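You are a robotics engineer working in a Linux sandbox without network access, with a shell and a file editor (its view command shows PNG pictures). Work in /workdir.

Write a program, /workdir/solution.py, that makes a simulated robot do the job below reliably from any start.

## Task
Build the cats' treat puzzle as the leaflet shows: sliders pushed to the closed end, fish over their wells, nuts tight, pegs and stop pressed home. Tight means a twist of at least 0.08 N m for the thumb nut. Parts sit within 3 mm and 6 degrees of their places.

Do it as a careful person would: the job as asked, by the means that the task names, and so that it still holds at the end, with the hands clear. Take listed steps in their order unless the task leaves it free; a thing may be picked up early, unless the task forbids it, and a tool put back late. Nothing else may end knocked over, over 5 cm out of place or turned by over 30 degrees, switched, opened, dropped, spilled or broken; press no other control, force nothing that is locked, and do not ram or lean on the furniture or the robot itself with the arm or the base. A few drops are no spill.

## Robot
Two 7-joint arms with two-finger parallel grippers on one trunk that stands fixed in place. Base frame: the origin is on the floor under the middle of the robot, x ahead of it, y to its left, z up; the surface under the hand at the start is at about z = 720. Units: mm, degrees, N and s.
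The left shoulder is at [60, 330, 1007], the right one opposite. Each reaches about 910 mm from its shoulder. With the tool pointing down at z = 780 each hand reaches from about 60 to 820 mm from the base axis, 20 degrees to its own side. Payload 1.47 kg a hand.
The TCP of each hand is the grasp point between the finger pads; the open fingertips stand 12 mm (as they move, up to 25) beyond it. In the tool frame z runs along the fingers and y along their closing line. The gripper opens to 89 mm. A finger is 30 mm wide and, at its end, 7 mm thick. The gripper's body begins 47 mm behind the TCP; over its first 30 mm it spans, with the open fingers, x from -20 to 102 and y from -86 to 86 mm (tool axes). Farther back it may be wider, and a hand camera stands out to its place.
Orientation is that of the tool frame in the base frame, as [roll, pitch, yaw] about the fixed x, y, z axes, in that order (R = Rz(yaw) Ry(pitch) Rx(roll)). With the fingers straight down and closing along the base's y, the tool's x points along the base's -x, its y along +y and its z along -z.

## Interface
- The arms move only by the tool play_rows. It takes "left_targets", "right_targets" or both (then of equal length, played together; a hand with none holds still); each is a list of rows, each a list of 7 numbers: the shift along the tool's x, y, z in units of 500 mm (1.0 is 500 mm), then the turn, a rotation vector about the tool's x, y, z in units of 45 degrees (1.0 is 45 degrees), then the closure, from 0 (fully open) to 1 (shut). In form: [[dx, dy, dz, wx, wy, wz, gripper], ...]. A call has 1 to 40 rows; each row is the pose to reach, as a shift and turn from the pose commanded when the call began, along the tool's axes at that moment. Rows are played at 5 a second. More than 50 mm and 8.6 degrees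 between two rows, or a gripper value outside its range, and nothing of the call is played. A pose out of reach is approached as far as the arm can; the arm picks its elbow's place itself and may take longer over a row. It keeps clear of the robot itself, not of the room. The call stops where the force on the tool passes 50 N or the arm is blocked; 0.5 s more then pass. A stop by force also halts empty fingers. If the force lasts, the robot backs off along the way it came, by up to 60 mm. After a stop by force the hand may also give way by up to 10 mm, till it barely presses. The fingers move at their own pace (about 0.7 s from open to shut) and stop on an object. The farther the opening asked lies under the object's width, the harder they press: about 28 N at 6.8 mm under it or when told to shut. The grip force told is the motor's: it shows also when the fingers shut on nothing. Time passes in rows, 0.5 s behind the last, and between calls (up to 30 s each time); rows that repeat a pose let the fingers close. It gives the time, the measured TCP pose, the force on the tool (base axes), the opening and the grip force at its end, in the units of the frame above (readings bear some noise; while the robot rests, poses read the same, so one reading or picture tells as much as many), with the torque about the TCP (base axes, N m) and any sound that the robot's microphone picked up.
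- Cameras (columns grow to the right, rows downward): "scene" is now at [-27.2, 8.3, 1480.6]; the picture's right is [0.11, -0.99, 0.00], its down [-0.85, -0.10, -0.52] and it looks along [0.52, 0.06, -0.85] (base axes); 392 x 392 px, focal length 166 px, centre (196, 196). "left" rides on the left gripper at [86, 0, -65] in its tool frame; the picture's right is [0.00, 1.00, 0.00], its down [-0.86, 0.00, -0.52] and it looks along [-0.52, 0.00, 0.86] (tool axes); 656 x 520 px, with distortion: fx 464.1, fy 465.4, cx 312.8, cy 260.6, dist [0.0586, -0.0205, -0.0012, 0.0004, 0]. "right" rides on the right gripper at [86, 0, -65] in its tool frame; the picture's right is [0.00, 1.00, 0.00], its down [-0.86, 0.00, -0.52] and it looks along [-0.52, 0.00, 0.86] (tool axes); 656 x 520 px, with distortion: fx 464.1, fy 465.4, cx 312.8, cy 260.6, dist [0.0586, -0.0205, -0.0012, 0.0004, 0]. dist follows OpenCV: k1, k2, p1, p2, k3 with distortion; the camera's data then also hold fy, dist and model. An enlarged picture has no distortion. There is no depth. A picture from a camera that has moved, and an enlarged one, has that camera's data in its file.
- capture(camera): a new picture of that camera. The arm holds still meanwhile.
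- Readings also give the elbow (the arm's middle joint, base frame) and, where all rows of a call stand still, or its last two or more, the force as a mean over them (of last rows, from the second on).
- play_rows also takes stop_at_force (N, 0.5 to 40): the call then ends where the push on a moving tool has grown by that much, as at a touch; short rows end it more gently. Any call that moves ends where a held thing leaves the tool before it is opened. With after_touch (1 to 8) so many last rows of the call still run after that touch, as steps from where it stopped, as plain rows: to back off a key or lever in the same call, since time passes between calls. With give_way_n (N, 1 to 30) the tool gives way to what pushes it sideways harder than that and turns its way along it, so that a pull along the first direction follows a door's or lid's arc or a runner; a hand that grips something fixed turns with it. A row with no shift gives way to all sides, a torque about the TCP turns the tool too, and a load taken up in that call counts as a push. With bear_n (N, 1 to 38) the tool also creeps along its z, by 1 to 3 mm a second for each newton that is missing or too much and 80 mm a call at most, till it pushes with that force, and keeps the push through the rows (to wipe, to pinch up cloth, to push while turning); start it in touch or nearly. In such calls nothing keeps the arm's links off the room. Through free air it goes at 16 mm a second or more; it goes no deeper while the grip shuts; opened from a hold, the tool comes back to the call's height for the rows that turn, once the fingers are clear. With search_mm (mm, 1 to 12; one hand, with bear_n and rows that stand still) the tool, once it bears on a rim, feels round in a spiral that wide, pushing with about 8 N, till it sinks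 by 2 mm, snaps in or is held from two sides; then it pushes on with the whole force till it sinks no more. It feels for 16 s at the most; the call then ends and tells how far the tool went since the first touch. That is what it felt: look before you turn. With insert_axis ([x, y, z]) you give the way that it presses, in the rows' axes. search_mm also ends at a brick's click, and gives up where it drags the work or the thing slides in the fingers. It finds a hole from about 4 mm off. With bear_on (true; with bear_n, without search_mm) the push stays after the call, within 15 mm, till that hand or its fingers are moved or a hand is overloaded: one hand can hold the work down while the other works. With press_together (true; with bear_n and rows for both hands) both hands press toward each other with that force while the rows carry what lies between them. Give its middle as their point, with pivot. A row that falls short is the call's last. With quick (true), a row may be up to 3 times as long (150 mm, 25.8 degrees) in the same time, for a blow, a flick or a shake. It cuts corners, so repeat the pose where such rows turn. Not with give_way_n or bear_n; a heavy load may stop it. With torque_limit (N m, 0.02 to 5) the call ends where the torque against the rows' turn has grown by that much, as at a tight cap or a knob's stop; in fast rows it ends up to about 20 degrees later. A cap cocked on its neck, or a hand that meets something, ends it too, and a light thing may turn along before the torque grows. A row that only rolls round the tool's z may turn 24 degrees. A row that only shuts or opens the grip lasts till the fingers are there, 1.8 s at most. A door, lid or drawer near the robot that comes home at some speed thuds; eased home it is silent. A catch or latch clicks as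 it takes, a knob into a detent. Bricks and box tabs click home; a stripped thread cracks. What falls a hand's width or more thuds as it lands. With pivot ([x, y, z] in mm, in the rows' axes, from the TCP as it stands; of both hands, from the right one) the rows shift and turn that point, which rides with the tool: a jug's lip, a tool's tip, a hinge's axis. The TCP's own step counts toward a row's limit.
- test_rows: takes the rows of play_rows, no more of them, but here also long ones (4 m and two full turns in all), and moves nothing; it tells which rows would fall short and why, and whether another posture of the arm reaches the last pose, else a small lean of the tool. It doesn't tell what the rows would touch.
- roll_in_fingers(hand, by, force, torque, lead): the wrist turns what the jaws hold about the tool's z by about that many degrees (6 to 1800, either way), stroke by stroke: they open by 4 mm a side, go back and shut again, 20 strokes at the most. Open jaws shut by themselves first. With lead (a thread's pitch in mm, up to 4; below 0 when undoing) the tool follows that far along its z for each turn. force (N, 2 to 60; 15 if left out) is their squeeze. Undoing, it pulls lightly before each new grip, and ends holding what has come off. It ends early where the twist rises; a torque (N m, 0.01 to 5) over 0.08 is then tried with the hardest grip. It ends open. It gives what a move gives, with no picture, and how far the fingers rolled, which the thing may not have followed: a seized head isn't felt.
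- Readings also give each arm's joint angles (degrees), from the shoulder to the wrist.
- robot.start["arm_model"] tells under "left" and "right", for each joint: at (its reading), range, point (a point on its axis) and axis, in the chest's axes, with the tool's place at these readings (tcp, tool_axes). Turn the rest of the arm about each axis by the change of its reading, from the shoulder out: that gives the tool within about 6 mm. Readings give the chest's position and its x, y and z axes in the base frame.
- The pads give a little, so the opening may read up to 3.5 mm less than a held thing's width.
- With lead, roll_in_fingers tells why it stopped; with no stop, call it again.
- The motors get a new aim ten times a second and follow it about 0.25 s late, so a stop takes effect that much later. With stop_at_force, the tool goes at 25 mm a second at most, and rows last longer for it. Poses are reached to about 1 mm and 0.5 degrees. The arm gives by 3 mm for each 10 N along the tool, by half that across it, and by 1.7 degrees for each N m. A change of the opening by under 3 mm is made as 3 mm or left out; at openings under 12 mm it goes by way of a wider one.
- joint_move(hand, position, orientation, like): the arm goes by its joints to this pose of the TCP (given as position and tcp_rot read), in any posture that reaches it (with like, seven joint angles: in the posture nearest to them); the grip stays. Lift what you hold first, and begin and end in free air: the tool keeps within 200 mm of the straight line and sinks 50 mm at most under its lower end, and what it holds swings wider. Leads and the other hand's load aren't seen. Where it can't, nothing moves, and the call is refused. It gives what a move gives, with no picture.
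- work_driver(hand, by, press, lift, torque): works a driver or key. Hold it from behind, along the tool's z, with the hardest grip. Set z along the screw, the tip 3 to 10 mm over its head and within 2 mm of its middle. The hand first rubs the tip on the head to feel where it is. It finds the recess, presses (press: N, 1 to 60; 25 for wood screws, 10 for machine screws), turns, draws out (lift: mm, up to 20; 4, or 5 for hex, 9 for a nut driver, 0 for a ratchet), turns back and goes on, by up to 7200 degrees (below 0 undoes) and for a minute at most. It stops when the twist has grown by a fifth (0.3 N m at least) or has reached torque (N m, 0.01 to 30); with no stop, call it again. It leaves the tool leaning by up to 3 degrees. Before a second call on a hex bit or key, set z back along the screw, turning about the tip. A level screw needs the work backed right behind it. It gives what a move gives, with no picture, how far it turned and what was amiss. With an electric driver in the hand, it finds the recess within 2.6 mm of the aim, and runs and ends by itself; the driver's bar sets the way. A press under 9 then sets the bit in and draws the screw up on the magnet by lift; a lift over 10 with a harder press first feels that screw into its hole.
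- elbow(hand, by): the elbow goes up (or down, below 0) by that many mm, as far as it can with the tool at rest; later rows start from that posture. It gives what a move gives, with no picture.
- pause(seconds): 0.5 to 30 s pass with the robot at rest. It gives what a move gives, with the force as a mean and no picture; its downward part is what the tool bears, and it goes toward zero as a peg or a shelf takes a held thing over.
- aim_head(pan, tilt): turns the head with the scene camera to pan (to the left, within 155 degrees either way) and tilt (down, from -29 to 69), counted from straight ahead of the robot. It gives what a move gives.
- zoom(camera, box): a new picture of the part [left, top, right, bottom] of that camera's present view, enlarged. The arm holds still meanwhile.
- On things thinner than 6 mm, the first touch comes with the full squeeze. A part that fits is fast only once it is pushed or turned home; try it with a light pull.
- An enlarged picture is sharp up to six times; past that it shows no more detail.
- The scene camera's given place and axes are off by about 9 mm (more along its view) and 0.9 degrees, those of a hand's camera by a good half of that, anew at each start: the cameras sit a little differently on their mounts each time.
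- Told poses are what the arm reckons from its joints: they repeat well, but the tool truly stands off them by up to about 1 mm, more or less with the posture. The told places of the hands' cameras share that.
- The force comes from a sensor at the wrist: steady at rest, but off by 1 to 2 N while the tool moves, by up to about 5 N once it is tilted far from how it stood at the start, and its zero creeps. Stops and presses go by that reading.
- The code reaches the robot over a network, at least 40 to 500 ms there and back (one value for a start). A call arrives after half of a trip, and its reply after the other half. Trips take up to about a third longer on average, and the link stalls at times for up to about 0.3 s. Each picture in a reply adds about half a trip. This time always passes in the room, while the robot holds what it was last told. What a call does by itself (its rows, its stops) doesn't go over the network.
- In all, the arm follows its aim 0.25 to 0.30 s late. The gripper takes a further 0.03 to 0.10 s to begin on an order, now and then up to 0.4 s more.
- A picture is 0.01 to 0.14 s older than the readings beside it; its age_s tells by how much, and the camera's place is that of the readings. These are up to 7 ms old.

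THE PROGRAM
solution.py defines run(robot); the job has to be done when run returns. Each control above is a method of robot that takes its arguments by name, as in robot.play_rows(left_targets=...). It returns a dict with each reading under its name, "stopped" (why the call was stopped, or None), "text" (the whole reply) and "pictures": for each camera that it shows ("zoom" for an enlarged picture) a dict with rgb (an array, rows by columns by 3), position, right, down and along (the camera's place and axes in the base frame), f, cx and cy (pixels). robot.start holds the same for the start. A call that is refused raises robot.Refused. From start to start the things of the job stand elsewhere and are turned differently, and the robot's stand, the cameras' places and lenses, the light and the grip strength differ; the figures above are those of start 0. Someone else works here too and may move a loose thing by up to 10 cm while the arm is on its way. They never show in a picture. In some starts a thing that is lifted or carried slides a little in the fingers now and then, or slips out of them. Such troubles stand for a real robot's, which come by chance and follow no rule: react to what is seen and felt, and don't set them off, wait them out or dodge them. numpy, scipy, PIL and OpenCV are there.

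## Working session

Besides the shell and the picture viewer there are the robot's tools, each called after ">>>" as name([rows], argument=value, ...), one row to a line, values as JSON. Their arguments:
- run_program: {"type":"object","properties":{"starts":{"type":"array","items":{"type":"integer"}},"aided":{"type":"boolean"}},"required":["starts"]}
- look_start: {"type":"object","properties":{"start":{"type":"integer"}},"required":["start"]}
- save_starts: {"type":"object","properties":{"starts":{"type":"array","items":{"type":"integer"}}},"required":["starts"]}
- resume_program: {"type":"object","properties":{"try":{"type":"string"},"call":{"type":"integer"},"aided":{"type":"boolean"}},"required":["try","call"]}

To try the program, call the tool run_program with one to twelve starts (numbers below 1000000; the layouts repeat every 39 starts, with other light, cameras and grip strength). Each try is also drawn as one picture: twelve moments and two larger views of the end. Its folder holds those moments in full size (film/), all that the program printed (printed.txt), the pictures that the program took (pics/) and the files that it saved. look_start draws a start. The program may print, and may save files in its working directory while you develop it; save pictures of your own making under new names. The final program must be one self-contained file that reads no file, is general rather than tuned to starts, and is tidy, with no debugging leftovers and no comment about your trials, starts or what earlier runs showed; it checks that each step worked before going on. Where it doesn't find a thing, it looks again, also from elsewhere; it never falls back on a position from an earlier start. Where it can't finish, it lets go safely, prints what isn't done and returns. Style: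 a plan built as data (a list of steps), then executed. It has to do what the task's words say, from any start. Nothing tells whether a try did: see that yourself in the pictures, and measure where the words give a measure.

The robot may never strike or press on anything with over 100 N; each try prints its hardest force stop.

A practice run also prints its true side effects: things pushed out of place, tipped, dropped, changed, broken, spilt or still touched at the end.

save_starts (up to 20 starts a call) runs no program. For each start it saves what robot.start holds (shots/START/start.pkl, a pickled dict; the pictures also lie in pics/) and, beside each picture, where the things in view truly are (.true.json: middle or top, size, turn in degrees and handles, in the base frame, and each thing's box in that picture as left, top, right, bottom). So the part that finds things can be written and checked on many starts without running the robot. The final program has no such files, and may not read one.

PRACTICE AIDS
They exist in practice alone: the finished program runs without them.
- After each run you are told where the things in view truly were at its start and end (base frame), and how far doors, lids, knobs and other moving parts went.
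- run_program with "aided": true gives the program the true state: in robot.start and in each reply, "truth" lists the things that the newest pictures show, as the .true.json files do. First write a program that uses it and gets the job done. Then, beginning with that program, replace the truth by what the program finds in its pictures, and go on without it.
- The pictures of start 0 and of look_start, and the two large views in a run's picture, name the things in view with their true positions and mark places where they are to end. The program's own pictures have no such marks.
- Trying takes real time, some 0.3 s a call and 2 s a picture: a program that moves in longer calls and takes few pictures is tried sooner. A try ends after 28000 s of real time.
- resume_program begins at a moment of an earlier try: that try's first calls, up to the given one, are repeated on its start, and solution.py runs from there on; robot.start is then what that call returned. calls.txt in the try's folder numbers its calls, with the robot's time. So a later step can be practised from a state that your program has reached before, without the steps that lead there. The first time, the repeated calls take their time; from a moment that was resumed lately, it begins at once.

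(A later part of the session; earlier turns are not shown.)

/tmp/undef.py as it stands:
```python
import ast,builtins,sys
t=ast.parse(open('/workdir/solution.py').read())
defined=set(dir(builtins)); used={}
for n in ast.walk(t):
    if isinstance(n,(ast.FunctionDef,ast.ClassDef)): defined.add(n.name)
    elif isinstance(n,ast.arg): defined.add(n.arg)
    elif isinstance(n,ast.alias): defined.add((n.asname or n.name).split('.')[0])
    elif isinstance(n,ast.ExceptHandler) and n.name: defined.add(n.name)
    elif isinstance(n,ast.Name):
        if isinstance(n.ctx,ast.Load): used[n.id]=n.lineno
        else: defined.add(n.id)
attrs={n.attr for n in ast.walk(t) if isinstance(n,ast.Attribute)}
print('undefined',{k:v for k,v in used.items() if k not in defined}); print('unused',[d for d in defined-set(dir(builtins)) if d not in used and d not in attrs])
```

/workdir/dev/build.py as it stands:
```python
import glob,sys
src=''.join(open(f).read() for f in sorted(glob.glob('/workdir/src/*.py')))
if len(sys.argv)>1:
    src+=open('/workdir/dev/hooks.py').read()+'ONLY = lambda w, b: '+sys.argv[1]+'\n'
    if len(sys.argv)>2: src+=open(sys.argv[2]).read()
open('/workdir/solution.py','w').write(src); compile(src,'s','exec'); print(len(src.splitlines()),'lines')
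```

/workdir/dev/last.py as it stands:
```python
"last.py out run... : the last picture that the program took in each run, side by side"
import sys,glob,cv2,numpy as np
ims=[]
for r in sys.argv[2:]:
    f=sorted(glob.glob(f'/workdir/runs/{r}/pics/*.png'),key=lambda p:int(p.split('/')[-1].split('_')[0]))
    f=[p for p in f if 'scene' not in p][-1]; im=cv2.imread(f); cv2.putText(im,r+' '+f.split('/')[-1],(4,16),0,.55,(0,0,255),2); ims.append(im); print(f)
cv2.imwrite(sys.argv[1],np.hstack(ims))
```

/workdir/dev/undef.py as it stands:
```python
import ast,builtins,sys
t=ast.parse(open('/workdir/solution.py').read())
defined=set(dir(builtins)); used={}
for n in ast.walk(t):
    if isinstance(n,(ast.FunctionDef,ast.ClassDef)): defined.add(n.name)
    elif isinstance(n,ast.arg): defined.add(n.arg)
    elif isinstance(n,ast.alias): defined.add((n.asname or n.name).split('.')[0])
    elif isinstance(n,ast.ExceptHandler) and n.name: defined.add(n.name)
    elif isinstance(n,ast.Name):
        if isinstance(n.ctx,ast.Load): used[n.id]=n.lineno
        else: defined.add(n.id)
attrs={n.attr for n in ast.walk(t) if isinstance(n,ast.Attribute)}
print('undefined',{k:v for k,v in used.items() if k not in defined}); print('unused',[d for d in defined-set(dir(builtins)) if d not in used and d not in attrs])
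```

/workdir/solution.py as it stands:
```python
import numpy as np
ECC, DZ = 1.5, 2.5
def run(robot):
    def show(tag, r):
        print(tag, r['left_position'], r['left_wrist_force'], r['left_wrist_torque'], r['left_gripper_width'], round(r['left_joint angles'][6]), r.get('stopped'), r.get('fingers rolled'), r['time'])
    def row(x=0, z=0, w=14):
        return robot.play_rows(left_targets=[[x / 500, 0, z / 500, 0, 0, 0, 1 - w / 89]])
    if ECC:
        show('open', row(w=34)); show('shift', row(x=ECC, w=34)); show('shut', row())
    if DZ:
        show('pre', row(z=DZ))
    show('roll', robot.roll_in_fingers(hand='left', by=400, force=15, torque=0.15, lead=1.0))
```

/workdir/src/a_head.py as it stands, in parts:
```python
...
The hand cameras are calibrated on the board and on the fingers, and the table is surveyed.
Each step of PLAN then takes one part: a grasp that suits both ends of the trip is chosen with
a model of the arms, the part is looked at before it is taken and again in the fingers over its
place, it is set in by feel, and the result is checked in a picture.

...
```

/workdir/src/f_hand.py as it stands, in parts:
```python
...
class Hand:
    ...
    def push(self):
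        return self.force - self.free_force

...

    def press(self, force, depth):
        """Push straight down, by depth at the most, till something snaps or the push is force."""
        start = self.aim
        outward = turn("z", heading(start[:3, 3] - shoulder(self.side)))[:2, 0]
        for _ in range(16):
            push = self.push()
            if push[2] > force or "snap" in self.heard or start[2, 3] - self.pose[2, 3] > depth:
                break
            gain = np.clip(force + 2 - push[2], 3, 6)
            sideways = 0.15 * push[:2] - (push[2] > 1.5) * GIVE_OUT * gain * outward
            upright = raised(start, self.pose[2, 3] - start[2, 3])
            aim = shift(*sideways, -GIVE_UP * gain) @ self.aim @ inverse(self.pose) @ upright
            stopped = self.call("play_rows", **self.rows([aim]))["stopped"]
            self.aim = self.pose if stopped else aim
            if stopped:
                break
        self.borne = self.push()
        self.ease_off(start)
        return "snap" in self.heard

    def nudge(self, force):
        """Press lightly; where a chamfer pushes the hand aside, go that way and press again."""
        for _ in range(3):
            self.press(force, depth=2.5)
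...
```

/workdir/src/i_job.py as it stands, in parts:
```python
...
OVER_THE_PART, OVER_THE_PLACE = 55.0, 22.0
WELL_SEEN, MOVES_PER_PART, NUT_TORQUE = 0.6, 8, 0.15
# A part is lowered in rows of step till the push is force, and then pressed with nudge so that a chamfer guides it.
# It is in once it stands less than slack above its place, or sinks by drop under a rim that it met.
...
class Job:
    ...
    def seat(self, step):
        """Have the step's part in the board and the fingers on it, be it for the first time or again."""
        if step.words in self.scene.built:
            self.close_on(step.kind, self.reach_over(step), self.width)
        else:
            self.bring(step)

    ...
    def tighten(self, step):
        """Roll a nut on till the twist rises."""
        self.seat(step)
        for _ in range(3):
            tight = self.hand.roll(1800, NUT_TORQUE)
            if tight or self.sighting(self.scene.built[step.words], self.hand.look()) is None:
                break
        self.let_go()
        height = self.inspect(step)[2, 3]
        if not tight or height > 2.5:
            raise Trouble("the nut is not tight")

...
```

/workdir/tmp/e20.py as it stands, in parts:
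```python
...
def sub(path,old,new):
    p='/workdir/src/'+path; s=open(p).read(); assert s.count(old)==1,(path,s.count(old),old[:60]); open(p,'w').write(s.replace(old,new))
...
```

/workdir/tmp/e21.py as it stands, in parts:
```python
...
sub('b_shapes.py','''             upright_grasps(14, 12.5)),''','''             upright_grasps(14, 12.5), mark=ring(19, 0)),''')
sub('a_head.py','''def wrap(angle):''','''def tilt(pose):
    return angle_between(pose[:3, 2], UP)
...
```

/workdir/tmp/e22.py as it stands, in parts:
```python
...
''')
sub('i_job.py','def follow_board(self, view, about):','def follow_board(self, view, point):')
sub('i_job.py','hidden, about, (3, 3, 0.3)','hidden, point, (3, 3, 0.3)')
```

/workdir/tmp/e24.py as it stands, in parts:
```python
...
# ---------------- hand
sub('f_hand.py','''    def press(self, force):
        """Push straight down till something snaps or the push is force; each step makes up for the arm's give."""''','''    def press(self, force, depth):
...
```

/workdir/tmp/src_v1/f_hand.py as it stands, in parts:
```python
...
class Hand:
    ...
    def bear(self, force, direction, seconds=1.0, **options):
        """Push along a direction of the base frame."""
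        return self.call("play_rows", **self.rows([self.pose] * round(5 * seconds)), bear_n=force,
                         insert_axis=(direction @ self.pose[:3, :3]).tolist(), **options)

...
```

```bash
cd /workdir/tmp && cat > e65.py <<'E'
from e20 import *
sub('f_hand.py','''    def press(self, force, depth):
        """Push straight down, by depth at the most, till something snaps or the push is force."""''','''    def bear(self, force, depth):
        """Push straight down, by depth at the most, till something snaps or the push is force."""''')
sub('f_hand.py','''            if stopped:
                break
        self.borne = self.push()
''','''            if stopped:
                break

    def press(self, force, depth):
        """Bear down and ease off again; tells whether something has snapped."""
        start = self.aim
        self.bear(force, depth)
        self.borne = self.push()
''')
sub('i_job.py','''        """Roll a nut on till the twist rises."""
        self.seat(step)
''','''        """Roll a nut on till the twist rises; it starts under a light push, so that the thread takes."""
        self.seat(step)
        self.hand.bear(NUT_PUSH, depth=2.5)
''')
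sub('i_job.py','''WELL_SEEN, MOVES_PER_PART, NUT_TORQUE = 0.6, 8, 0.15
''','''WELL_SEEN, MOVES_PER_PART = 0.6, 8
NUT_PUSH, NUT_TORQUE = 2.5, 0.15
''')
sub('a_head.py','''Each step of PLAN then takes one part: a grasp that suits both ends of the trip is chosen with
a model of the arms, the part is looked at before it is taken and again in the fingers over its
place, it is set in by feel, and the result is checked in a picture.''','''Each step of the plan (see make_plan) then takes one part: a grasp that suits both ends of the
trip is chosen with a model of the arms, the part is looked at before it is taken and again in
the fingers over its place, it is set in by feel, and the result is checked in a picture.''')
E
python e65.py; cd ..; sed -n 1,29p src/d_find.py; sed -n 135,310p src/d_find.py
```

```text
# ---------------------------------------------------------------- finding things

AREA = np.array([[170.0, -680.0], [1130.0, 680.0]])
CELL, BORDER = 4.0, 240.0
Sighting = namedtuple("Sighting", "pose quality")


def grid(low, high):
    xs, ys = (np.arange(a, b, CELL) for a, b in zip(low, high))
    return np.stack(np.meshgrid(xs, ys, [0.0], indexing="ij"), axis=-1)[:, :, 0]


GRID = grid(AREA[0] - BORDER, AREA[1] + BORDER)


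def in_area(point):
    return bool(np.all((AREA[0] < point[:2]) & (point[:2] < AREA[1])))


def centre_of(kind, pose):
    corners = corners_of(kind)
    return placed(pose, (corners.min(axis=0) + corners.max(axis=0)) / 2)


def slid(pose, step, pivot):
    """The pose moved level by step = (x, y, turn about the vertical through a point)."""
    return about(pivot, shift(*step[:2]) @ turn("z", step[2])) @ pose


    return correction, Sighting(pose, quality)


def overlap(view, pieces, pose, mask, hidden):
    """The share of a part that is in sight, and the share of that which has its colour."""
    pixels = np.vstack([view.project(placed(pose, piece)) for piece in pieces])
    body = view.silhouette(pieces, pose)
    shown = body & ~hidden
    return view.inside(pixels, 0).mean() * shown.sum() / (body.sum() + 1), (shown & mask).sum() / (shown.sum() + 1)


def fit_outline(view, pieces, pose_at, sigmas, reaches, mask, hidden):
    return fit([view], lambda _, at, reach: match_outline(view, mask, pieces, at, reach, hidden),
               pose_at, sigmas, reaches)


def fit_any_edges(view, pieces, pose_at, sigmas, hidden):
    """Fit without regard to colour, which fails in the shade and in light thrown back by the wood."""
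    pose = fit_outline(view, pieces, pose_at, sigmas, (10, 6, 3), None, hidden).pose
    matches = match_outline(view, None, pieces, pose, 8, hidden)
    return Sighting(pose, (abs(misfit(view, matches, pose)) < 1.5).sum() / (matches.tried + 8))


def fit_part(view, kind, pose, mask, hidden, reaches=(6, 3, 2)):
    """Refine the pose of a part at rest."""
    turns = kind.symmetry is not ROUND or not is_upright(pose)
    start, pivot = pose, centre_of(kind, pose)
    pose, quality = fit_outline(view, kind.pieces, lambda x: slid(start, x, pivot), (10, 10, 10 if turns else 0.01),
                                reaches, mask, hidden)
    shown, coloured = overlap(view, kind.pieces, pose, mask, hidden)
    return Sighting(pose, quality * coloured ** 2 * min(1.0, shown / 0.7) ** 2)


def either_way(view, kind, seen, mask, hidden):
    """A pin that is seen end on looks alike both ways round; such a sighting counts for less."""
    turned_round = fit_part(view, kind, twisted(kind, seen.pose, 180), mask, hidden, (12, 6, 3, 2))
    worse, better = sorted([seen, turned_round], key=lambda sighting: sighting.quality)
    return Sighting(better.pose, better.quality * np.interp(better.quality - worse.quality, (0.08, 0.2), (0.5, 1)))


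def on_the_table(view, kind, pose):
    """Whether the table shows around a part, and not the floor."""
    centre = centre_of(kind, pose)
    radius = np.linalg.norm(corners_of(kind, pose) - centre, axis=1).max()
    pixels = view.project(ring(radius + 12, TABLE, *centre[:2]))
    pixels = pixels[view.inside(pixels) & (view.sample(view.value, pixels) > 0.24)]
    return len(pixels) > 0 and (view.sample(view.saturation, pixels) < 0.1).mean() > 0.3


def best_templates(view, kind, rests, score, corner, scale):
    """The rests, each moved to where its silhouette collects most of score, the best first."""
    found = []
    for rest in rests:
        outlines = [view.project(placed(rest, piece)) for piece in kind.pieces]
        low, high = np.vstack(outlines).min(axis=0), np.vstack(outlines).max(axis=0)
        template = np.zeros(np.minimum(np.ceil((high - low) * scale).astype(int)[::-1] + 1, score.shape), np.uint8)
        for outline in outlines:
            hull = cv2.convexHull(np.round((outline - low) * scale * 16).astype(np.int32))
            cv2.fillConvexPoly(template, hull, 1, shift=4)
        _, total, _, at = cv2.minMaxLoc(cv2.matchTemplate(score, template.astype(np.float32), cv2.TM_CCORR))
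        centre = centre_of(kind, rest)
        moved = view.project(centre) + corner + (np.array(at) + 0.5) / scale - 0.5 - low
        found.append((total, shift(*view.on_level(moved, centre[2])[0] - centre) @ rest))
    return [pose for _, pose in sorted(found, key=lambda item: -item[0])]


def find_parts(view, kind, mask):
    """Sightings of the parts of a kind that rest on the table and show in a mask."""
    hidden = view.fingers
    count, labels, boxes, middles = cv2.connectedComponentsWithStats(mask.view(np.uint8))
    middle = centre_of(kind, kind.rest)
    sightings = []
    for label in np.flatnonzero(boxes[1:, 4] > 60) + 1:
        spot = view.on_level(middles[label], TABLE + middle[2])[0]
        if not in_area(spot) or angle_between(view.pose[:3, 3] - spot, UP) > 65:
            continue
        rests = [shift(*spot) @ turn("z", yaw) @ shift(*-middle) @ kind.rest for yaw in kind.yaws]
        area = view.silhouette(kind.pieces, rests[0]).sum()
        blob = labels == label
        size = int(1.5 * np.sqrt(area))
        left, top, width, height = boxes[label, :4]
        while 0.4 * area < blob.sum() < 8 * area:
            score = np.pad(np.where(blob, 1, np.where(hidden, 0, -1)).astype(np.float32), size)
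            score = score[top:top + height + 2 * size, left:left + width + 2 * size]
            scale = min(1.0, 50 / size)
            score = cv2.resize(score, None, fx=scale, fy=scale, interpolation=cv2.INTER_AREA)
            guesses = best_templates(view, kind, rests, score, np.array([left, top]) - size, scale)
            best = max((fit_part(view, kind, pose, mask, hidden) for pose in guesses[:3]), key=lambda s: s.quality)
            if best.quality < 0.35:
                break
            sightings.append(best if is_upright(kind.rest) else either_way(view, kind, best, mask, hidden))
            blob &= ~view.silhouette(kind.pieces, best.pose)
    return [seen for seen in sightings if on_the_table(view, kind, seen.pose)]


# ---------------------------------------------------------------- finding a part that lies anyhow

def colour_peaks(views, masks, region, size):
    """The spots over a region of GRID in which most views show a patch of the masks, the best first."""
    levels = TABLE + np.arange(8.0, 70.0, 10.0)
    votes = region * np.array([cv2.GaussianBlur(sum(from_above([view], [mask], z) for view, mask in zip(views, masks)),
                                                (0, 0), size / 5 / CELL) for z in levels])
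    peaks = []
    while votes.max() > 0.1 and len(peaks) < 3:
        level, i, j = np.unravel_index(votes.argmax(), votes.shape)
        peaks.append(GRID[i, j] + levels[level] * UP)
        votes[:, np.linalg.norm(GRID - GRID[i, j], axis=2) < size] = 0
    return peaks


def coverage(views, masks, kind, pose):
    """The pixels of a part's silhouettes that lie in the masks, less half of those that do not."""
    total = 0.0
    for view, mask in zip(views, masks):
        body = view.silhouette(kind.pieces, pose) & ~view.fingers
        total += 1.5 * np.count_nonzero(body & mask) - 0.5 * np.count_nonzero(body)
    return total


def fit_in_all(views, masks, kind, pose, level=False):
    """Refine a pose in all its six freedoms, or only in the three that keep it level."""
    pivot, mask_of = centre_of(kind, pose), dict(zip(views, masks))

    def match(view, at, reach):
        return match_outline(view, mask_of[view], kind.pieces, at, reach, view.fingers)

    def pose_at(x):
        return slid(pose, x, pivot) if level else about(pivot, from_vector(x)) @ pose

    seen = fit(views, match, pose_at, (10, 10, 20) if level else (10, 10, 10, 20, 20, 20), (14, 10, 6, 4, 2))
    shown, coloured = np.transpose([overlap(view, kind.pieces, seen.pose, mask, view.fingers)
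                                    for view, mask in zip(views, masks)])
    return Sighting(seen.pose, seen.quality * (shown @ coloured) / max(shown.sum(), 0.8))


def mark_shows(views, kind, pose):
    """From -1 to 1: how well the mark shows in the views that face it."""
    if kind.mark is None:
        return 0.0
    centre = placed(pose, kind.mark.mean(axis=0))
    facing = [view for view in views
              if angle_between(view.pose[:3, 3] - centre, centre - centre_of(kind, pose)) < 75]
    room = corners_of(kind)[:, 1].max() - kind.mark[:, 1].max()
    fits = [fit_outline(view, [kind.mark], lambda x: pose @ shift(*x), [room / 3] * 3, (room, room, 3), None,
                        view.fingers) for view in facing]
    return 2 * np.mean([seen.quality for seen in fits]) - 1 if fits else 0.0


def fit_anyhow(views, masks, kind, spot):
    """The pose that best explains the masks around a spot."""
    spins = {ROUND: ONE_WAY, HALF_TURN: range(0, 180, 45), ONE_WAY: range(0, 360, 45)}[kind.symmetry]
    middle = shift(*-kind.pieces[0].mean(axis=0))
    seeds = [shift(*spot) @ turn("z", side) @ turn("y", tipped) @ turn("z", spin - side) @ middle
             for tipped in (0, 30, 60, 90, 120, 150, 180) for side in (range(0, 360, 30) if tipped % 180 else (0,))
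             for spin in spins]
    seeds.sort(key=lambda pose: -coverage(views, masks, kind, pose))
    fitted = [fit_in_all(views, masks, kind, pose) for pose in seeds[:16]]
    best = max(fitted, key=lambda seen: seen.quality).pose
    widest = max(kind.pieces, key=lambda piece: piece[:, 1].max())
    upside_down = best @ about(widest[:, 2].mean() * UP, turn("x", 180.0))
    fitted.append(fit_in_all(views, masks, kind, upside_down))

    def merit(seen):
        return seen.quality + 0.15 * mark_shows(views, kind, seen.pose) + 0.02 * seen.pose[2, 2]

    return max((seen for seen in fitted if corners_of(kind, seen.pose)[:, 2].min() > TABLE - 6), key=merit,
               default=Sighting(None, 0.0))


def laid_to_rest(kind, pose):
    """The nearest pose in which a part rests on the table as it usually does."""
    rest = turn("z", heading(pose[:3, :3] @ kind.rest[0, :3])) @ kind.rest
    return shift(*(centre_of(kind, pose) - centre_of(kind, rest))[:2], TABLE) @ rest
```

```bash
cd /workdir && for r in 031_start135 031_start142 031_start147; do echo "--- $r"; grep -E "^  pressed|^  located|torque asked|^  study|anyhow" runs/$r/log.txt | sed -e 's/ q\[[^]]*\]//' | cut -c1-170 | grep -v "pressed 4.5" ; done
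```

```text
--- 031_start135
  pressed 15.0 
  pressed 44.0 snap
   #248 t523 roll l n0 {'by': 1800, 'force': 15, 'torque': 0.15, 'lead': 1.0} p[546.6, 187.9, 790.0] f[-0.1, 0.2, -0.1] w35.3  the twist at the wrist rose to the torque a
  located fish 1 over its well [0. 0. 0. 0. 0. 0.]
   #280 t709 roll l n0 {'by': 1800, 'force': 15, 'torque': 0.15, 'lead': 1.0} p[546.3, 93.5, 788.2] f[0.3, 0.3, -0.4] w35.9  the twist at the wrist rose to the torque ask
  located fish 2 over its well [0. 0. 0. 0. 0. 0.]
  pressed 15.0 
  pressed 44.0 snap
  study peg [339, 342, 345, 348] [ 541.  -367.3  727.7] tilt 91 astray False q [0.96, 0.96, 0.74, 0.94] board [421.4 -16.7   7.7] true []
  pressed 15.0 
  pressed 44.0 snap
  pressed 15.0 snap
  pressed 15.0 
  pressed 44.0 snap
  pressed 15.0 
  pressed 44.0 snap
  pressed 15.0 snap
  located slider 3 at the closed end [-0.5  0.   0.   0.   0.   0. ]
--- 031_start142
  pressed 15.0 snap
  study nut [176, 179] [743.  311.5 728. ] tilt 0 astray False q [0.9, 0.23, 0.2, 0.87] board [-242.8  239.7    8. ] true []
   #208 t499 roll l n0 {'by': 1800, 'force': 15, 'torque': 0.15, 'lead': 1.0} p[498.6, 196.6, 785.5] f[0.2, 0.1, 0.0] w35.7  the twist at the wrist rose to the torque ask
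  located fish 1 over its well [0. 0. 0. 0. 0. 0.]
  study nut [244, 247, 250, 253] [577.  122.8 749.1] tilt 92 astray True q [0.65, 0.04, 0.09, 0.07] board [-55.4  70.5  29.1] true []
  study nut [256, 259, 262, 265] [577.9 123.  749.2] tilt 87 astray True q [0.57, 0.18, 0.16, 0.05] board [-55.5  71.4  29.2] true []
 choose nut [577.9 123.  749.2] q1.20 left anyhow cost 36.5 lean 88 goal [590.3 296.  732.5] tilt 87>87 w17
  study nut [288, 292, 295, 298] [592.8 303.4 734. ] tilt 88 astray True q [0.9, 0.15, 0.16, 0.24] board [-235.    95.3   14. ] true []
 choose nut [592.8 303.4 734. ] q1.20 left anyhow cost 10.4 lean 43 goal [603.4 303.9 725.5] tilt 88>18 w25
  study nut [313, 316, 319, 322] [598.  304.9 728. ] tilt 0 astray False q [0.77, 0.23, 0.17, 0.71] board [-236.2  100.5    8. ] true []
   #354 t920 roll l n0 {'by': 1800, 'force': 15, 'torque': 0.15, 'lead': 1.0} p[502.5, 103.5, 786.8] f[0.1, 0.3, -0.1] w35.1  the twist at the wrist rose to the torque as
  located fish 2 over its well [0.  0.  0.  0.  0.  1.5]
  pressed 15.0 
  pressed 15.0 
  pressed 44.0 snap
  pressed 15.0 snap
  pressed 15.0 snap
  pressed 15.0 snap
  pressed 15.0 snap
  pressed 15.0 snap
  located slider 3 at the closed end [1. 0. 0. 0. 0. 0.]
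--- 031_start147
  pressed 15.0 snap
  study nut [181, 187] [666.7 266.9 728. ] tilt 0 astray False q [0.88, 0.79] board [-235.2  105.6    8. ] true []
   #215 t522 roll l n0 {'by': 1800, 'force': 15, 'torque': 0.15, 'lead': 1.0} p[555.5, 165.8, 793.4] f[0.3, -0.3, 0.6] w35.6  the twist at the wrist rose to the torque as
  located fish 1 over its well [ 0.   0.   0.   0.   0.  -0.8]
   #249 t719 roll l n0 {'by': 1800, 'force': 15, 'torque': 0.15, 'lead': 1.0} p[556.1, 70.6, 791.1] f[-0.6, -0.3, 0.5] w35.6  the twist at the wrist rose to the torque as
  located fish 2 over its well [0. 0. 0. 0. 0. 0.]
  pressed 15.0 
  pressed 44.0 snap
  pressed 15.0 
  pressed 44.0 snap
  pressed 15.0 
  pressed 44.0 snap
  pressed 15.0 snap
  pressed 15.0 snap
 choose peg [ 843.6 -274.4  727.7] q0.74 right anyhow cost 15.3 lean 85 goal [ 504.8 -193.1  728.2] tilt 91>91 w47
  study peg [503, 506, 509, 512] [ 483.  -205.2  727.7] tilt 91 astray False q [0.79, 0.72, 0.95, 0.9] board [233.4 -82.7   7.7] true []
  pressed 15.0 
  pressed 44.0 snap
  located slider 3 at the closed end [0.5 0.  0.  0.  0.  0. ]
```

```bash
cd /workdir && python dev/build.py; awk 'length>120' solution.py; python dev/undef.py; grep -nE "pickle|open\(|log\(|truth|print\(" solution.py; md5sum solution.py; cp solution.py tmp/final_v1.py; cp -r src tmp/src_v9
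```

```text
2177 lines
undefined {}
unused ['_', 'run', '__init__']
2162:            print(f"{words}: {trouble}")
2175:    print("Not done: " + "; ".join(step.words for step in plan) if plan else "The puzzle is built.")
abddfe0d1fb71a951c21fa8b2a6c99a9  solution.py
```

>>> run_program(starts=[332,338,346])

```text
start 332: the program ran to its end; ended at 1438 s after 801 calls; force stops 0; side effects: none; picture: runs/036_start332/film.png
truly, at the start (base frame, mm): puzzle board middle [530.0, 166.0, 744.0], turned -85.0 degrees; blue slider middle [396.0, -71.0, 736.0], turned -71.0 degrees; blue slider middle [464.0, -73.0, 736.0], turned -82.0 degrees; blue slider middle [673.0, -81.0, 736.0], turned -66.0 degrees; teal cup middle [429.0, 384.0, 747.0], turned -141.0 degrees; cup lid middle [400.0, 480.0, 733.0], turned -105.0 degrees; yellow cup middle [642.0, 493.0, 741.0], turned 104.0 degrees; cup lid middle [495.0, 472.0, 733.0], turned -96.0 degrees; pink cup middle [752.0, 450.0, 736.0], turned -62.0 degrees; cup lid middle [588.0, 410.0, 733.0], turned -77.0 degrees; orange fish middle [407.0, -243.0, 725.0], turned -14.0 degrees; orange fish middle [524.0, -159.0, 725.0], turned -86.0 degrees; green peg middle [680.0, -358.0, 728.0], turned 45.0 degrees; green peg middle [534.0, -320.0, 728.0], turned -39.0 degrees; green peg middle [842.0, -208.0, 728.0], turned -177.0 degrees; green peg middle [729.0, -164.0, 728.0], turned 124.0 degrees
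truly, at the end (base frame, mm): puzzle board middle [530.0, 165.0, 744.0], turned -84.0 degrees; blue slider middle [449.0, 227.0, 751.0], turned -84.0 degrees; blue slider middle [443.0, 277.0, 751.0], turned -84.0 degrees; blue slider middle [454.0, 177.0, 751.0], turned -84.0 degrees; teal cup middle [588.0, 292.0, 762.0], turned -134.0 degrees; cup lid middle [600.0, 152.0, 774.0], turned 173.0 degrees; yellow cup middle [595.0, 221.0, 756.0], turned 79.0 degrees; cup lid middle [595.0, 221.0, 784.0], turned -150.0 degrees; cup lid middle [588.0, 291.0, 796.0], turned -86.0 degrees; orange fish middle [523.0, 176.0, 754.0], turned -85.0 degrees; orange fish middle [515.0, 271.0, 754.0], turned -84.0 degrees; green peg middle [513.0, 78.0, 764.0], turned -125.0 degrees; green peg middle [563.0, 83.0, 764.0], turned -84.0 degrees; green peg middle [617.0, 41.0, 764.0], turned -67.0 degrees; green peg middle [612.0, 88.0, 765.0], turned -147.0 degrees; green peg middle [567.0, 36.0, 764.0], turned -143.0 degrees
peg 3 pressed home: the peg does not go in
peg 3 pressed home: the right hand did not arrive: stopped in row 4 (right hand): the held thing left the tool; the commanded pose is now the measured one
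The puzzle is built.

start 338: the program ran to its end; ended at 1762 s after 927 calls; force stops 0; side effects: none; picture: runs/036_start338/film.png
truly, at the start (base frame, mm): puzzle board middle [461.0, 125.0, 744.0], turned -89.0 degrees; blue slider middle [426.0, -129.0, 736.0], turned -92.0 degrees; blue slider middle [503.0, -105.0, 736.0], turned -100.0 degrees; blue slider middle [586.0, -136.0, 736.0], turned -32.0 degrees; teal cup middle [695.0, 302.0, 747.0], turned 3.0 degrees; cup lid middle [405.0, 376.0, 733.0], turned -92.0 degrees; yellow cup middle [409.0, 505.0, 741.0], turned 124.0 degrees; cup lid middle [496.0, 366.0, 733.0], turned -66.0 degrees; pink cup middle [556.0, 484.0, 736.0], turned -61.0 degrees; cup lid middle [706.0, 423.0, 733.0], turned -140.0 degrees; orange fish middle [397.0, -196.0, 725.0], turned 175.0 degrees; orange fish middle [503.0, -257.0, 725.0], turned -116.0 degrees; green peg middle [628.0, -363.0, 728.0], turned -176.0 degrees; green peg middle [722.0, 19.0, 728.0], turned 31.0 degrees; green peg middle [767.0, -129.0, 728.0], turned 115.0 degrees; green peg middle [741.0, -61.0, 728.0], turned -82.0 degrees
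truly, at the end (base frame, mm): puzzle board middle [460.0, 129.0, 744.0], turned -88.0 degrees; blue slider middle [380.0, 246.0, 751.0], turned -88.0 degrees; blue slider middle [383.0, 196.0, 751.0], turned -88.0 degrees; blue slider middle [383.0, 146.0, 751.0], turned -88.0 degrees; teal cup middle [526.0, 251.0, 762.0], turned 35.0 degrees; cup lid middle [529.0, 180.0, 784.0], turned -137.0 degrees; yellow cup middle [528.0, 180.0, 756.0], turned 107.0 degrees; cup lid middle [527.0, 251.0, 796.0], turned -77.0 degrees; pink cup middle [531.0, 110.0, 751.0], turned -139.0 degrees; cup lid middle [532.0, 110.0, 774.0], turned -150.0 degrees; orange fish middle [452.0, 235.0, 754.0], turned -88.0 degrees; orange fish middle [454.0, 141.0, 754.0], turned -88.0 degrees; green peg middle [487.0, 44.0, 764.0], turned 113.0 degrees; green peg middle [439.0, -4.0, 764.0], turned -102.0 degrees; green peg middle [488.0, -3.0, 764.0], turned -51.0 degrees; green peg middle [437.0, 43.0, 764.0], turned -136.0 degrees
slider 3 at the closed end: the slider stopped -5 mm short of its place
peg 3 pressed home: the peg was not gripped
peg 4 pressed home: the peg does not go in
peg 5 pressed home: the right hand found no way to its goal
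The puzzle is built.

start 346: the program ran to its end; ended at 1291 s after 686 calls; force stops 1, the hardest at 50 N; side effects: none; picture: runs/036_start346/film.png
truly, at the start (base frame, mm): puzzle board middle [501.0, -74.0, 744.0], turned -91.0 degrees; blue slider middle [404.0, -295.0, 736.0], turned -106.0 degrees; blue slider middle [496.0, -282.0, 736.0], turned -103.0 degrees; blue slider middle [564.0, -281.0, 736.0], turned -83.0 degrees; teal cup middle [728.0, 200.0, 747.0], turned -40.0 degrees; cup lid middle [395.0, 178.0, 733.0], turned -121.0 degrees; yellow cup middle [630.0, 146.0, 741.0], turned 145.0 degrees; cup lid middle [480.0, 176.0, 733.0], turned -115.0 degrees; pink cup middle [490.0, 370.0, 736.0], turned -59.0 degrees; cup lid middle [547.0, 264.0, 733.0], turned -97.0 degrees; orange fish middle [378.0, -477.0, 725.0], turned 123.0 degrees; orange fish middle [520.0, -390.0, 725.0], turned -118.0 degrees; green peg middle [660.0, -71.0, 728.0], turned -105.0 degrees; green peg middle [728.0, -293.0, 728.0], turned -6.0 degrees; green peg middle [654.0, -298.0, 728.0], turned -56.0 degrees; green peg middle [694.0, -241.0, 728.0], turned -157.0 degrees
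truly, at the end (base frame, mm): puzzle board middle [501.0, -73.0, 744.0], turned -90.0 degrees; blue slider middle [426.0, 47.0, 751.0], turned -90.0 degrees; blue slider middle [426.0, -3.0, 751.0], turned -90.0 degrees; blue slider middle [426.0, -53.0, 751.0], turned -90.0 degrees; teal cup middle [572.0, 46.0, 762.0], turned -40.0 degrees; cup lid middle [571.0, -25.0, 784.0], turned -151.0 degrees; yellow cup middle [571.0, -24.0, 756.0], turned 130.0 degrees; cup lid middle [571.0, 46.0, 796.0], turned -100.0 degrees; pink cup middle [571.0, -94.0, 751.0], turned -150.0 degrees; cup lid middle [572.0, -94.0, 774.0], turned -173.0 degrees; orange fish middle [496.0, -60.0, 754.0], turned -90.0 degrees; orange fish middle [497.0, 34.0, 754.0], turned -91.0 degrees; green peg middle [525.0, -158.0, 764.0], turned 162.0 degrees; green peg middle [475.0, -158.0, 764.0], turned 162.0 degrees; green peg middle [474.0, -205.0, 764.0], turned -130.0 degrees; green peg middle [575.0, -159.0, 765.0], turned 89.0 degrees
peg 3 pressed home: the right hand did not arrive: stopped in row 7 (right hand): the held thing left the tool; the commanded pose is now the measured one
The puzzle is built.
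```

```bash
cd /workdir; python dev/last.py tmp/s1.png 036_start332 036_start338 036_start346; ls runs/036_start346 runs/036_start346/pics | head -20; head -3 runs/036_start346/calls.txt; grep -vE "s (play_rows|capture|test_rows|joint_move|roll_in_fingers)$" runs/036_start346/calls.txt | head
```

```text
/workdir/runs/036_start332/pics/852_left.png
/workdir/runs/036_start338/pics/982_right.png
/workdir/runs/036_start346/pics/735_left.png
runs/036_start346:
calls.txt
film
film.png
pics
printed.txt
solution.py

runs/036_start346/pics:
000_left.json
000_left.png
000_right.json
000_right.png
000_scene.json
000_scene.png
011_left.json
011_left.png
014_left.json
014_left.png
018_left.json
1 0.5 s test_rows
2 9.2 s play_rows
3 13.3 s play_rows
```

View /workdir/tmp/s1.png

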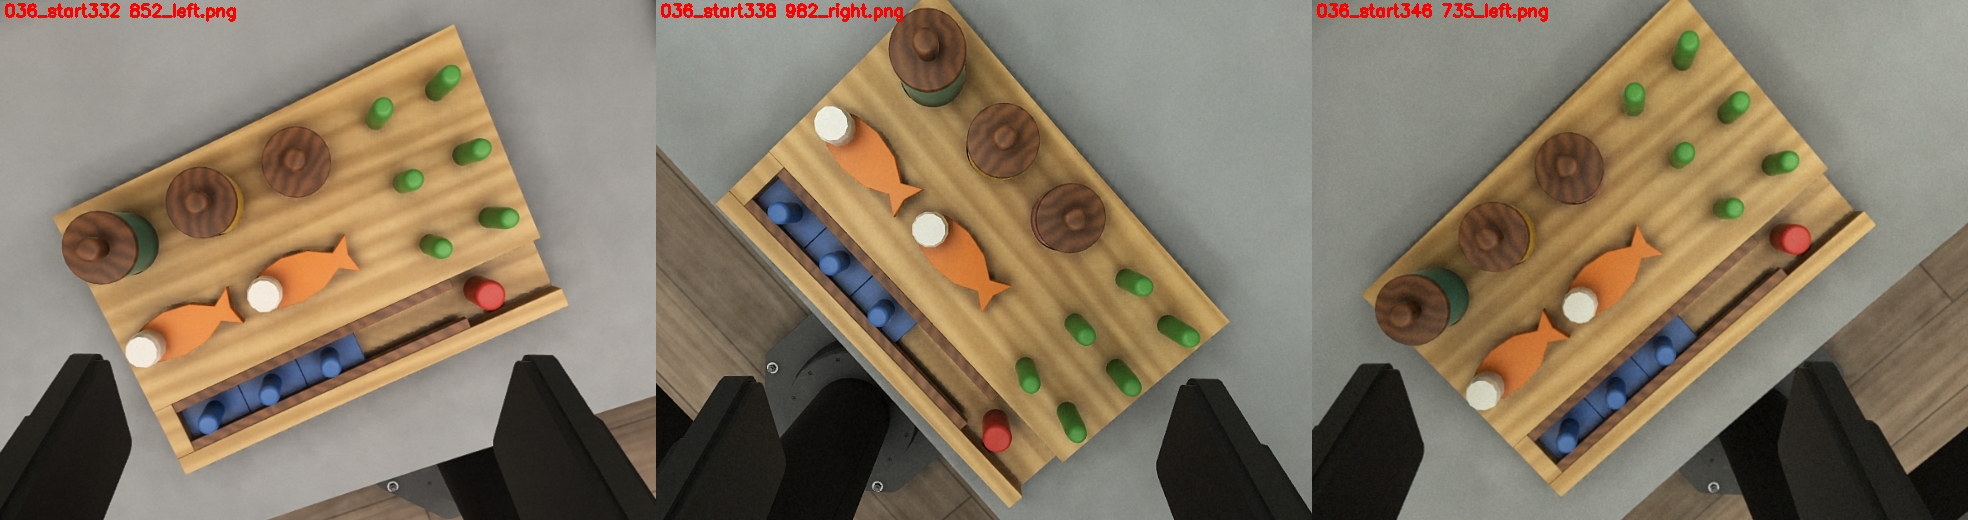

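```bash
cd /workdir && cat > dev/sheet.py <<'E'
"sheet.py out run from to cols scale : contact sheet of a run's pictures"
import sys,glob,cv2,numpy as np
out,r,a,b,cols,z=sys.argv[1],sys.argv[2],int(sys.argv[3]),int(sys.argv[4]),int(sys.argv[5]),float(sys.argv[6])
n=lambda p:int(p.split('/')[-1].split('_')[0]); ims=[]
for f in sorted(glob.glob(f'/workdir/runs/{r}/pics/*.png'),key=n):
    if a<=n(f)<=b and 'scene' not in f:
        im=cv2.resize(cv2.imread(f),None,fx=z,fy=z,interpolation=cv2.INTER_AREA); cv2.putText(im,f.split('/')[-1][:-4],(4,16),0,.55,(0,0,255),2); ims.append(im)
ims+=[ims[0]*0]*(-len(ims)%cols)
cv2.imwrite(out,np.vstack([np.hstack(ims[i:i+cols]) for i in range(0,len(ims),cols)]))
E
for r in 036_start332 036_start338 036_start346; do echo $r; grep roll_in runs/$r/calls.txt | tail -1; ls runs/$r/pics/*.png | sed 's/.*\///; s/_\(.\).*/\1/' | tr '\n' ' '; echo; done
```

```text
036_start332
282 711.8 s roll_in_fingers
000l 000r 000s 006l 010l 015l 018l 022l 029r 033r 037r 040r 044r 048r 056l 065l 074l 078l 087l 098l 105r 108r 111r 115r 118r 122r 125r 129r 132r 136r 144r 152r 157r 166r 175r 184r 194r 203r 222r 223r 230l 238l 244l 247l 255l 261l 264l 272l 284l 287l 292l 296l 300l 308l 321l 326l 329l 337r 348r 359r 360r 365r 373r 385r 386r 391r 401r 425r 449r 476r 480r 483r 486r 501r 504r 507r 510r 514r 528r 531r 534r 537r 553r 556r 559r 562r 565r 575r 591r 596r 609r 613r 622r 633r 634r 639r 647r 657r 658r 663r 671r 681r 690r 705r 710r 722r 728l 736l 741l 748l 756l 761l 765l 774l 783l 787l 795l 800l 803l 811l 816l 819l 827l 837l 840l 843l 844l 847l 848l 851l 852l 
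036_start338
273 730.7 s roll_in_fingers
000l 000r 000s 006l 010l 014l 017l 023l 030r 034r 038r 042r 045r 049r 054r 064r 075r 079r 089r 097r 101r 110r 118r 126r 135r 139r 148r 158r 167r 177r 185r 201r 205r 217r 221r 229r 235r 238r 247r 253r 259l 267l 282l 285l 290l 293l 296l 304l 313l 318l 322l 329r 338r 354r 359r 375r 378r 388r 405r 410r 424r 431r 441r 444r 447r 450r 453r 456r 460r 463r 470r 480r 490r 491r 497l 505l 529l 552l 577l 589l 595l 598l 604l 612l 636l 659l 682l 687l 703l 716l 723r 732r 741r 755r 767r 776r 788r 789r 794r 802r 811r 819r 829r 830r 837l 845l 850l 853l 861l 866l 870l 878l 882l 887l 892l 896l 904l 909l 912l 920l 929l 932l 940l 950l 953l 962r 970r 973r 974r 977r 978r 981r 982r 
036_start346
261 676.1 s roll_in_fingers
000l 000r 000s 011l 014l 018l 021l 025l 032r 035r 039r 042r 046r 050r 060r 071r 075r 085r 096r 100r 109r 120r 128r 137r 148r 157r 175r 178r 191r 194r 203r 208r 211r 221r 226r 233l 241l 254l 259l 262l 265l 268l 271l 274l 278l 286l 296l 299l 303l 306l 313r 321r 331r 332r 337r 346r 360r 365r 379r 382r 391r 394r 397r 401r 407r 417r 432r 437r 450r 453r 464r 474r 479r 491r 496r 504r 513r 523r 533r 534r 539r 549r 558r 569r 583r 588r 600r 607l 615l 620l 624l 632l 637l 640l 648l 653l 657l 662l 665l 673l 678l 687r 695r 701r 707l 715l 720l 723l 726l 727l 730l 731l 734l 735l 
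```

```bash
cd /workdir && python dev/sheet.py tmp/s1.png 036_start332 391 514 4 0.6; python dev/sheet.py tmp/s2.png 036_start338 497 741 4 0.6
```

```text
(no output)
```

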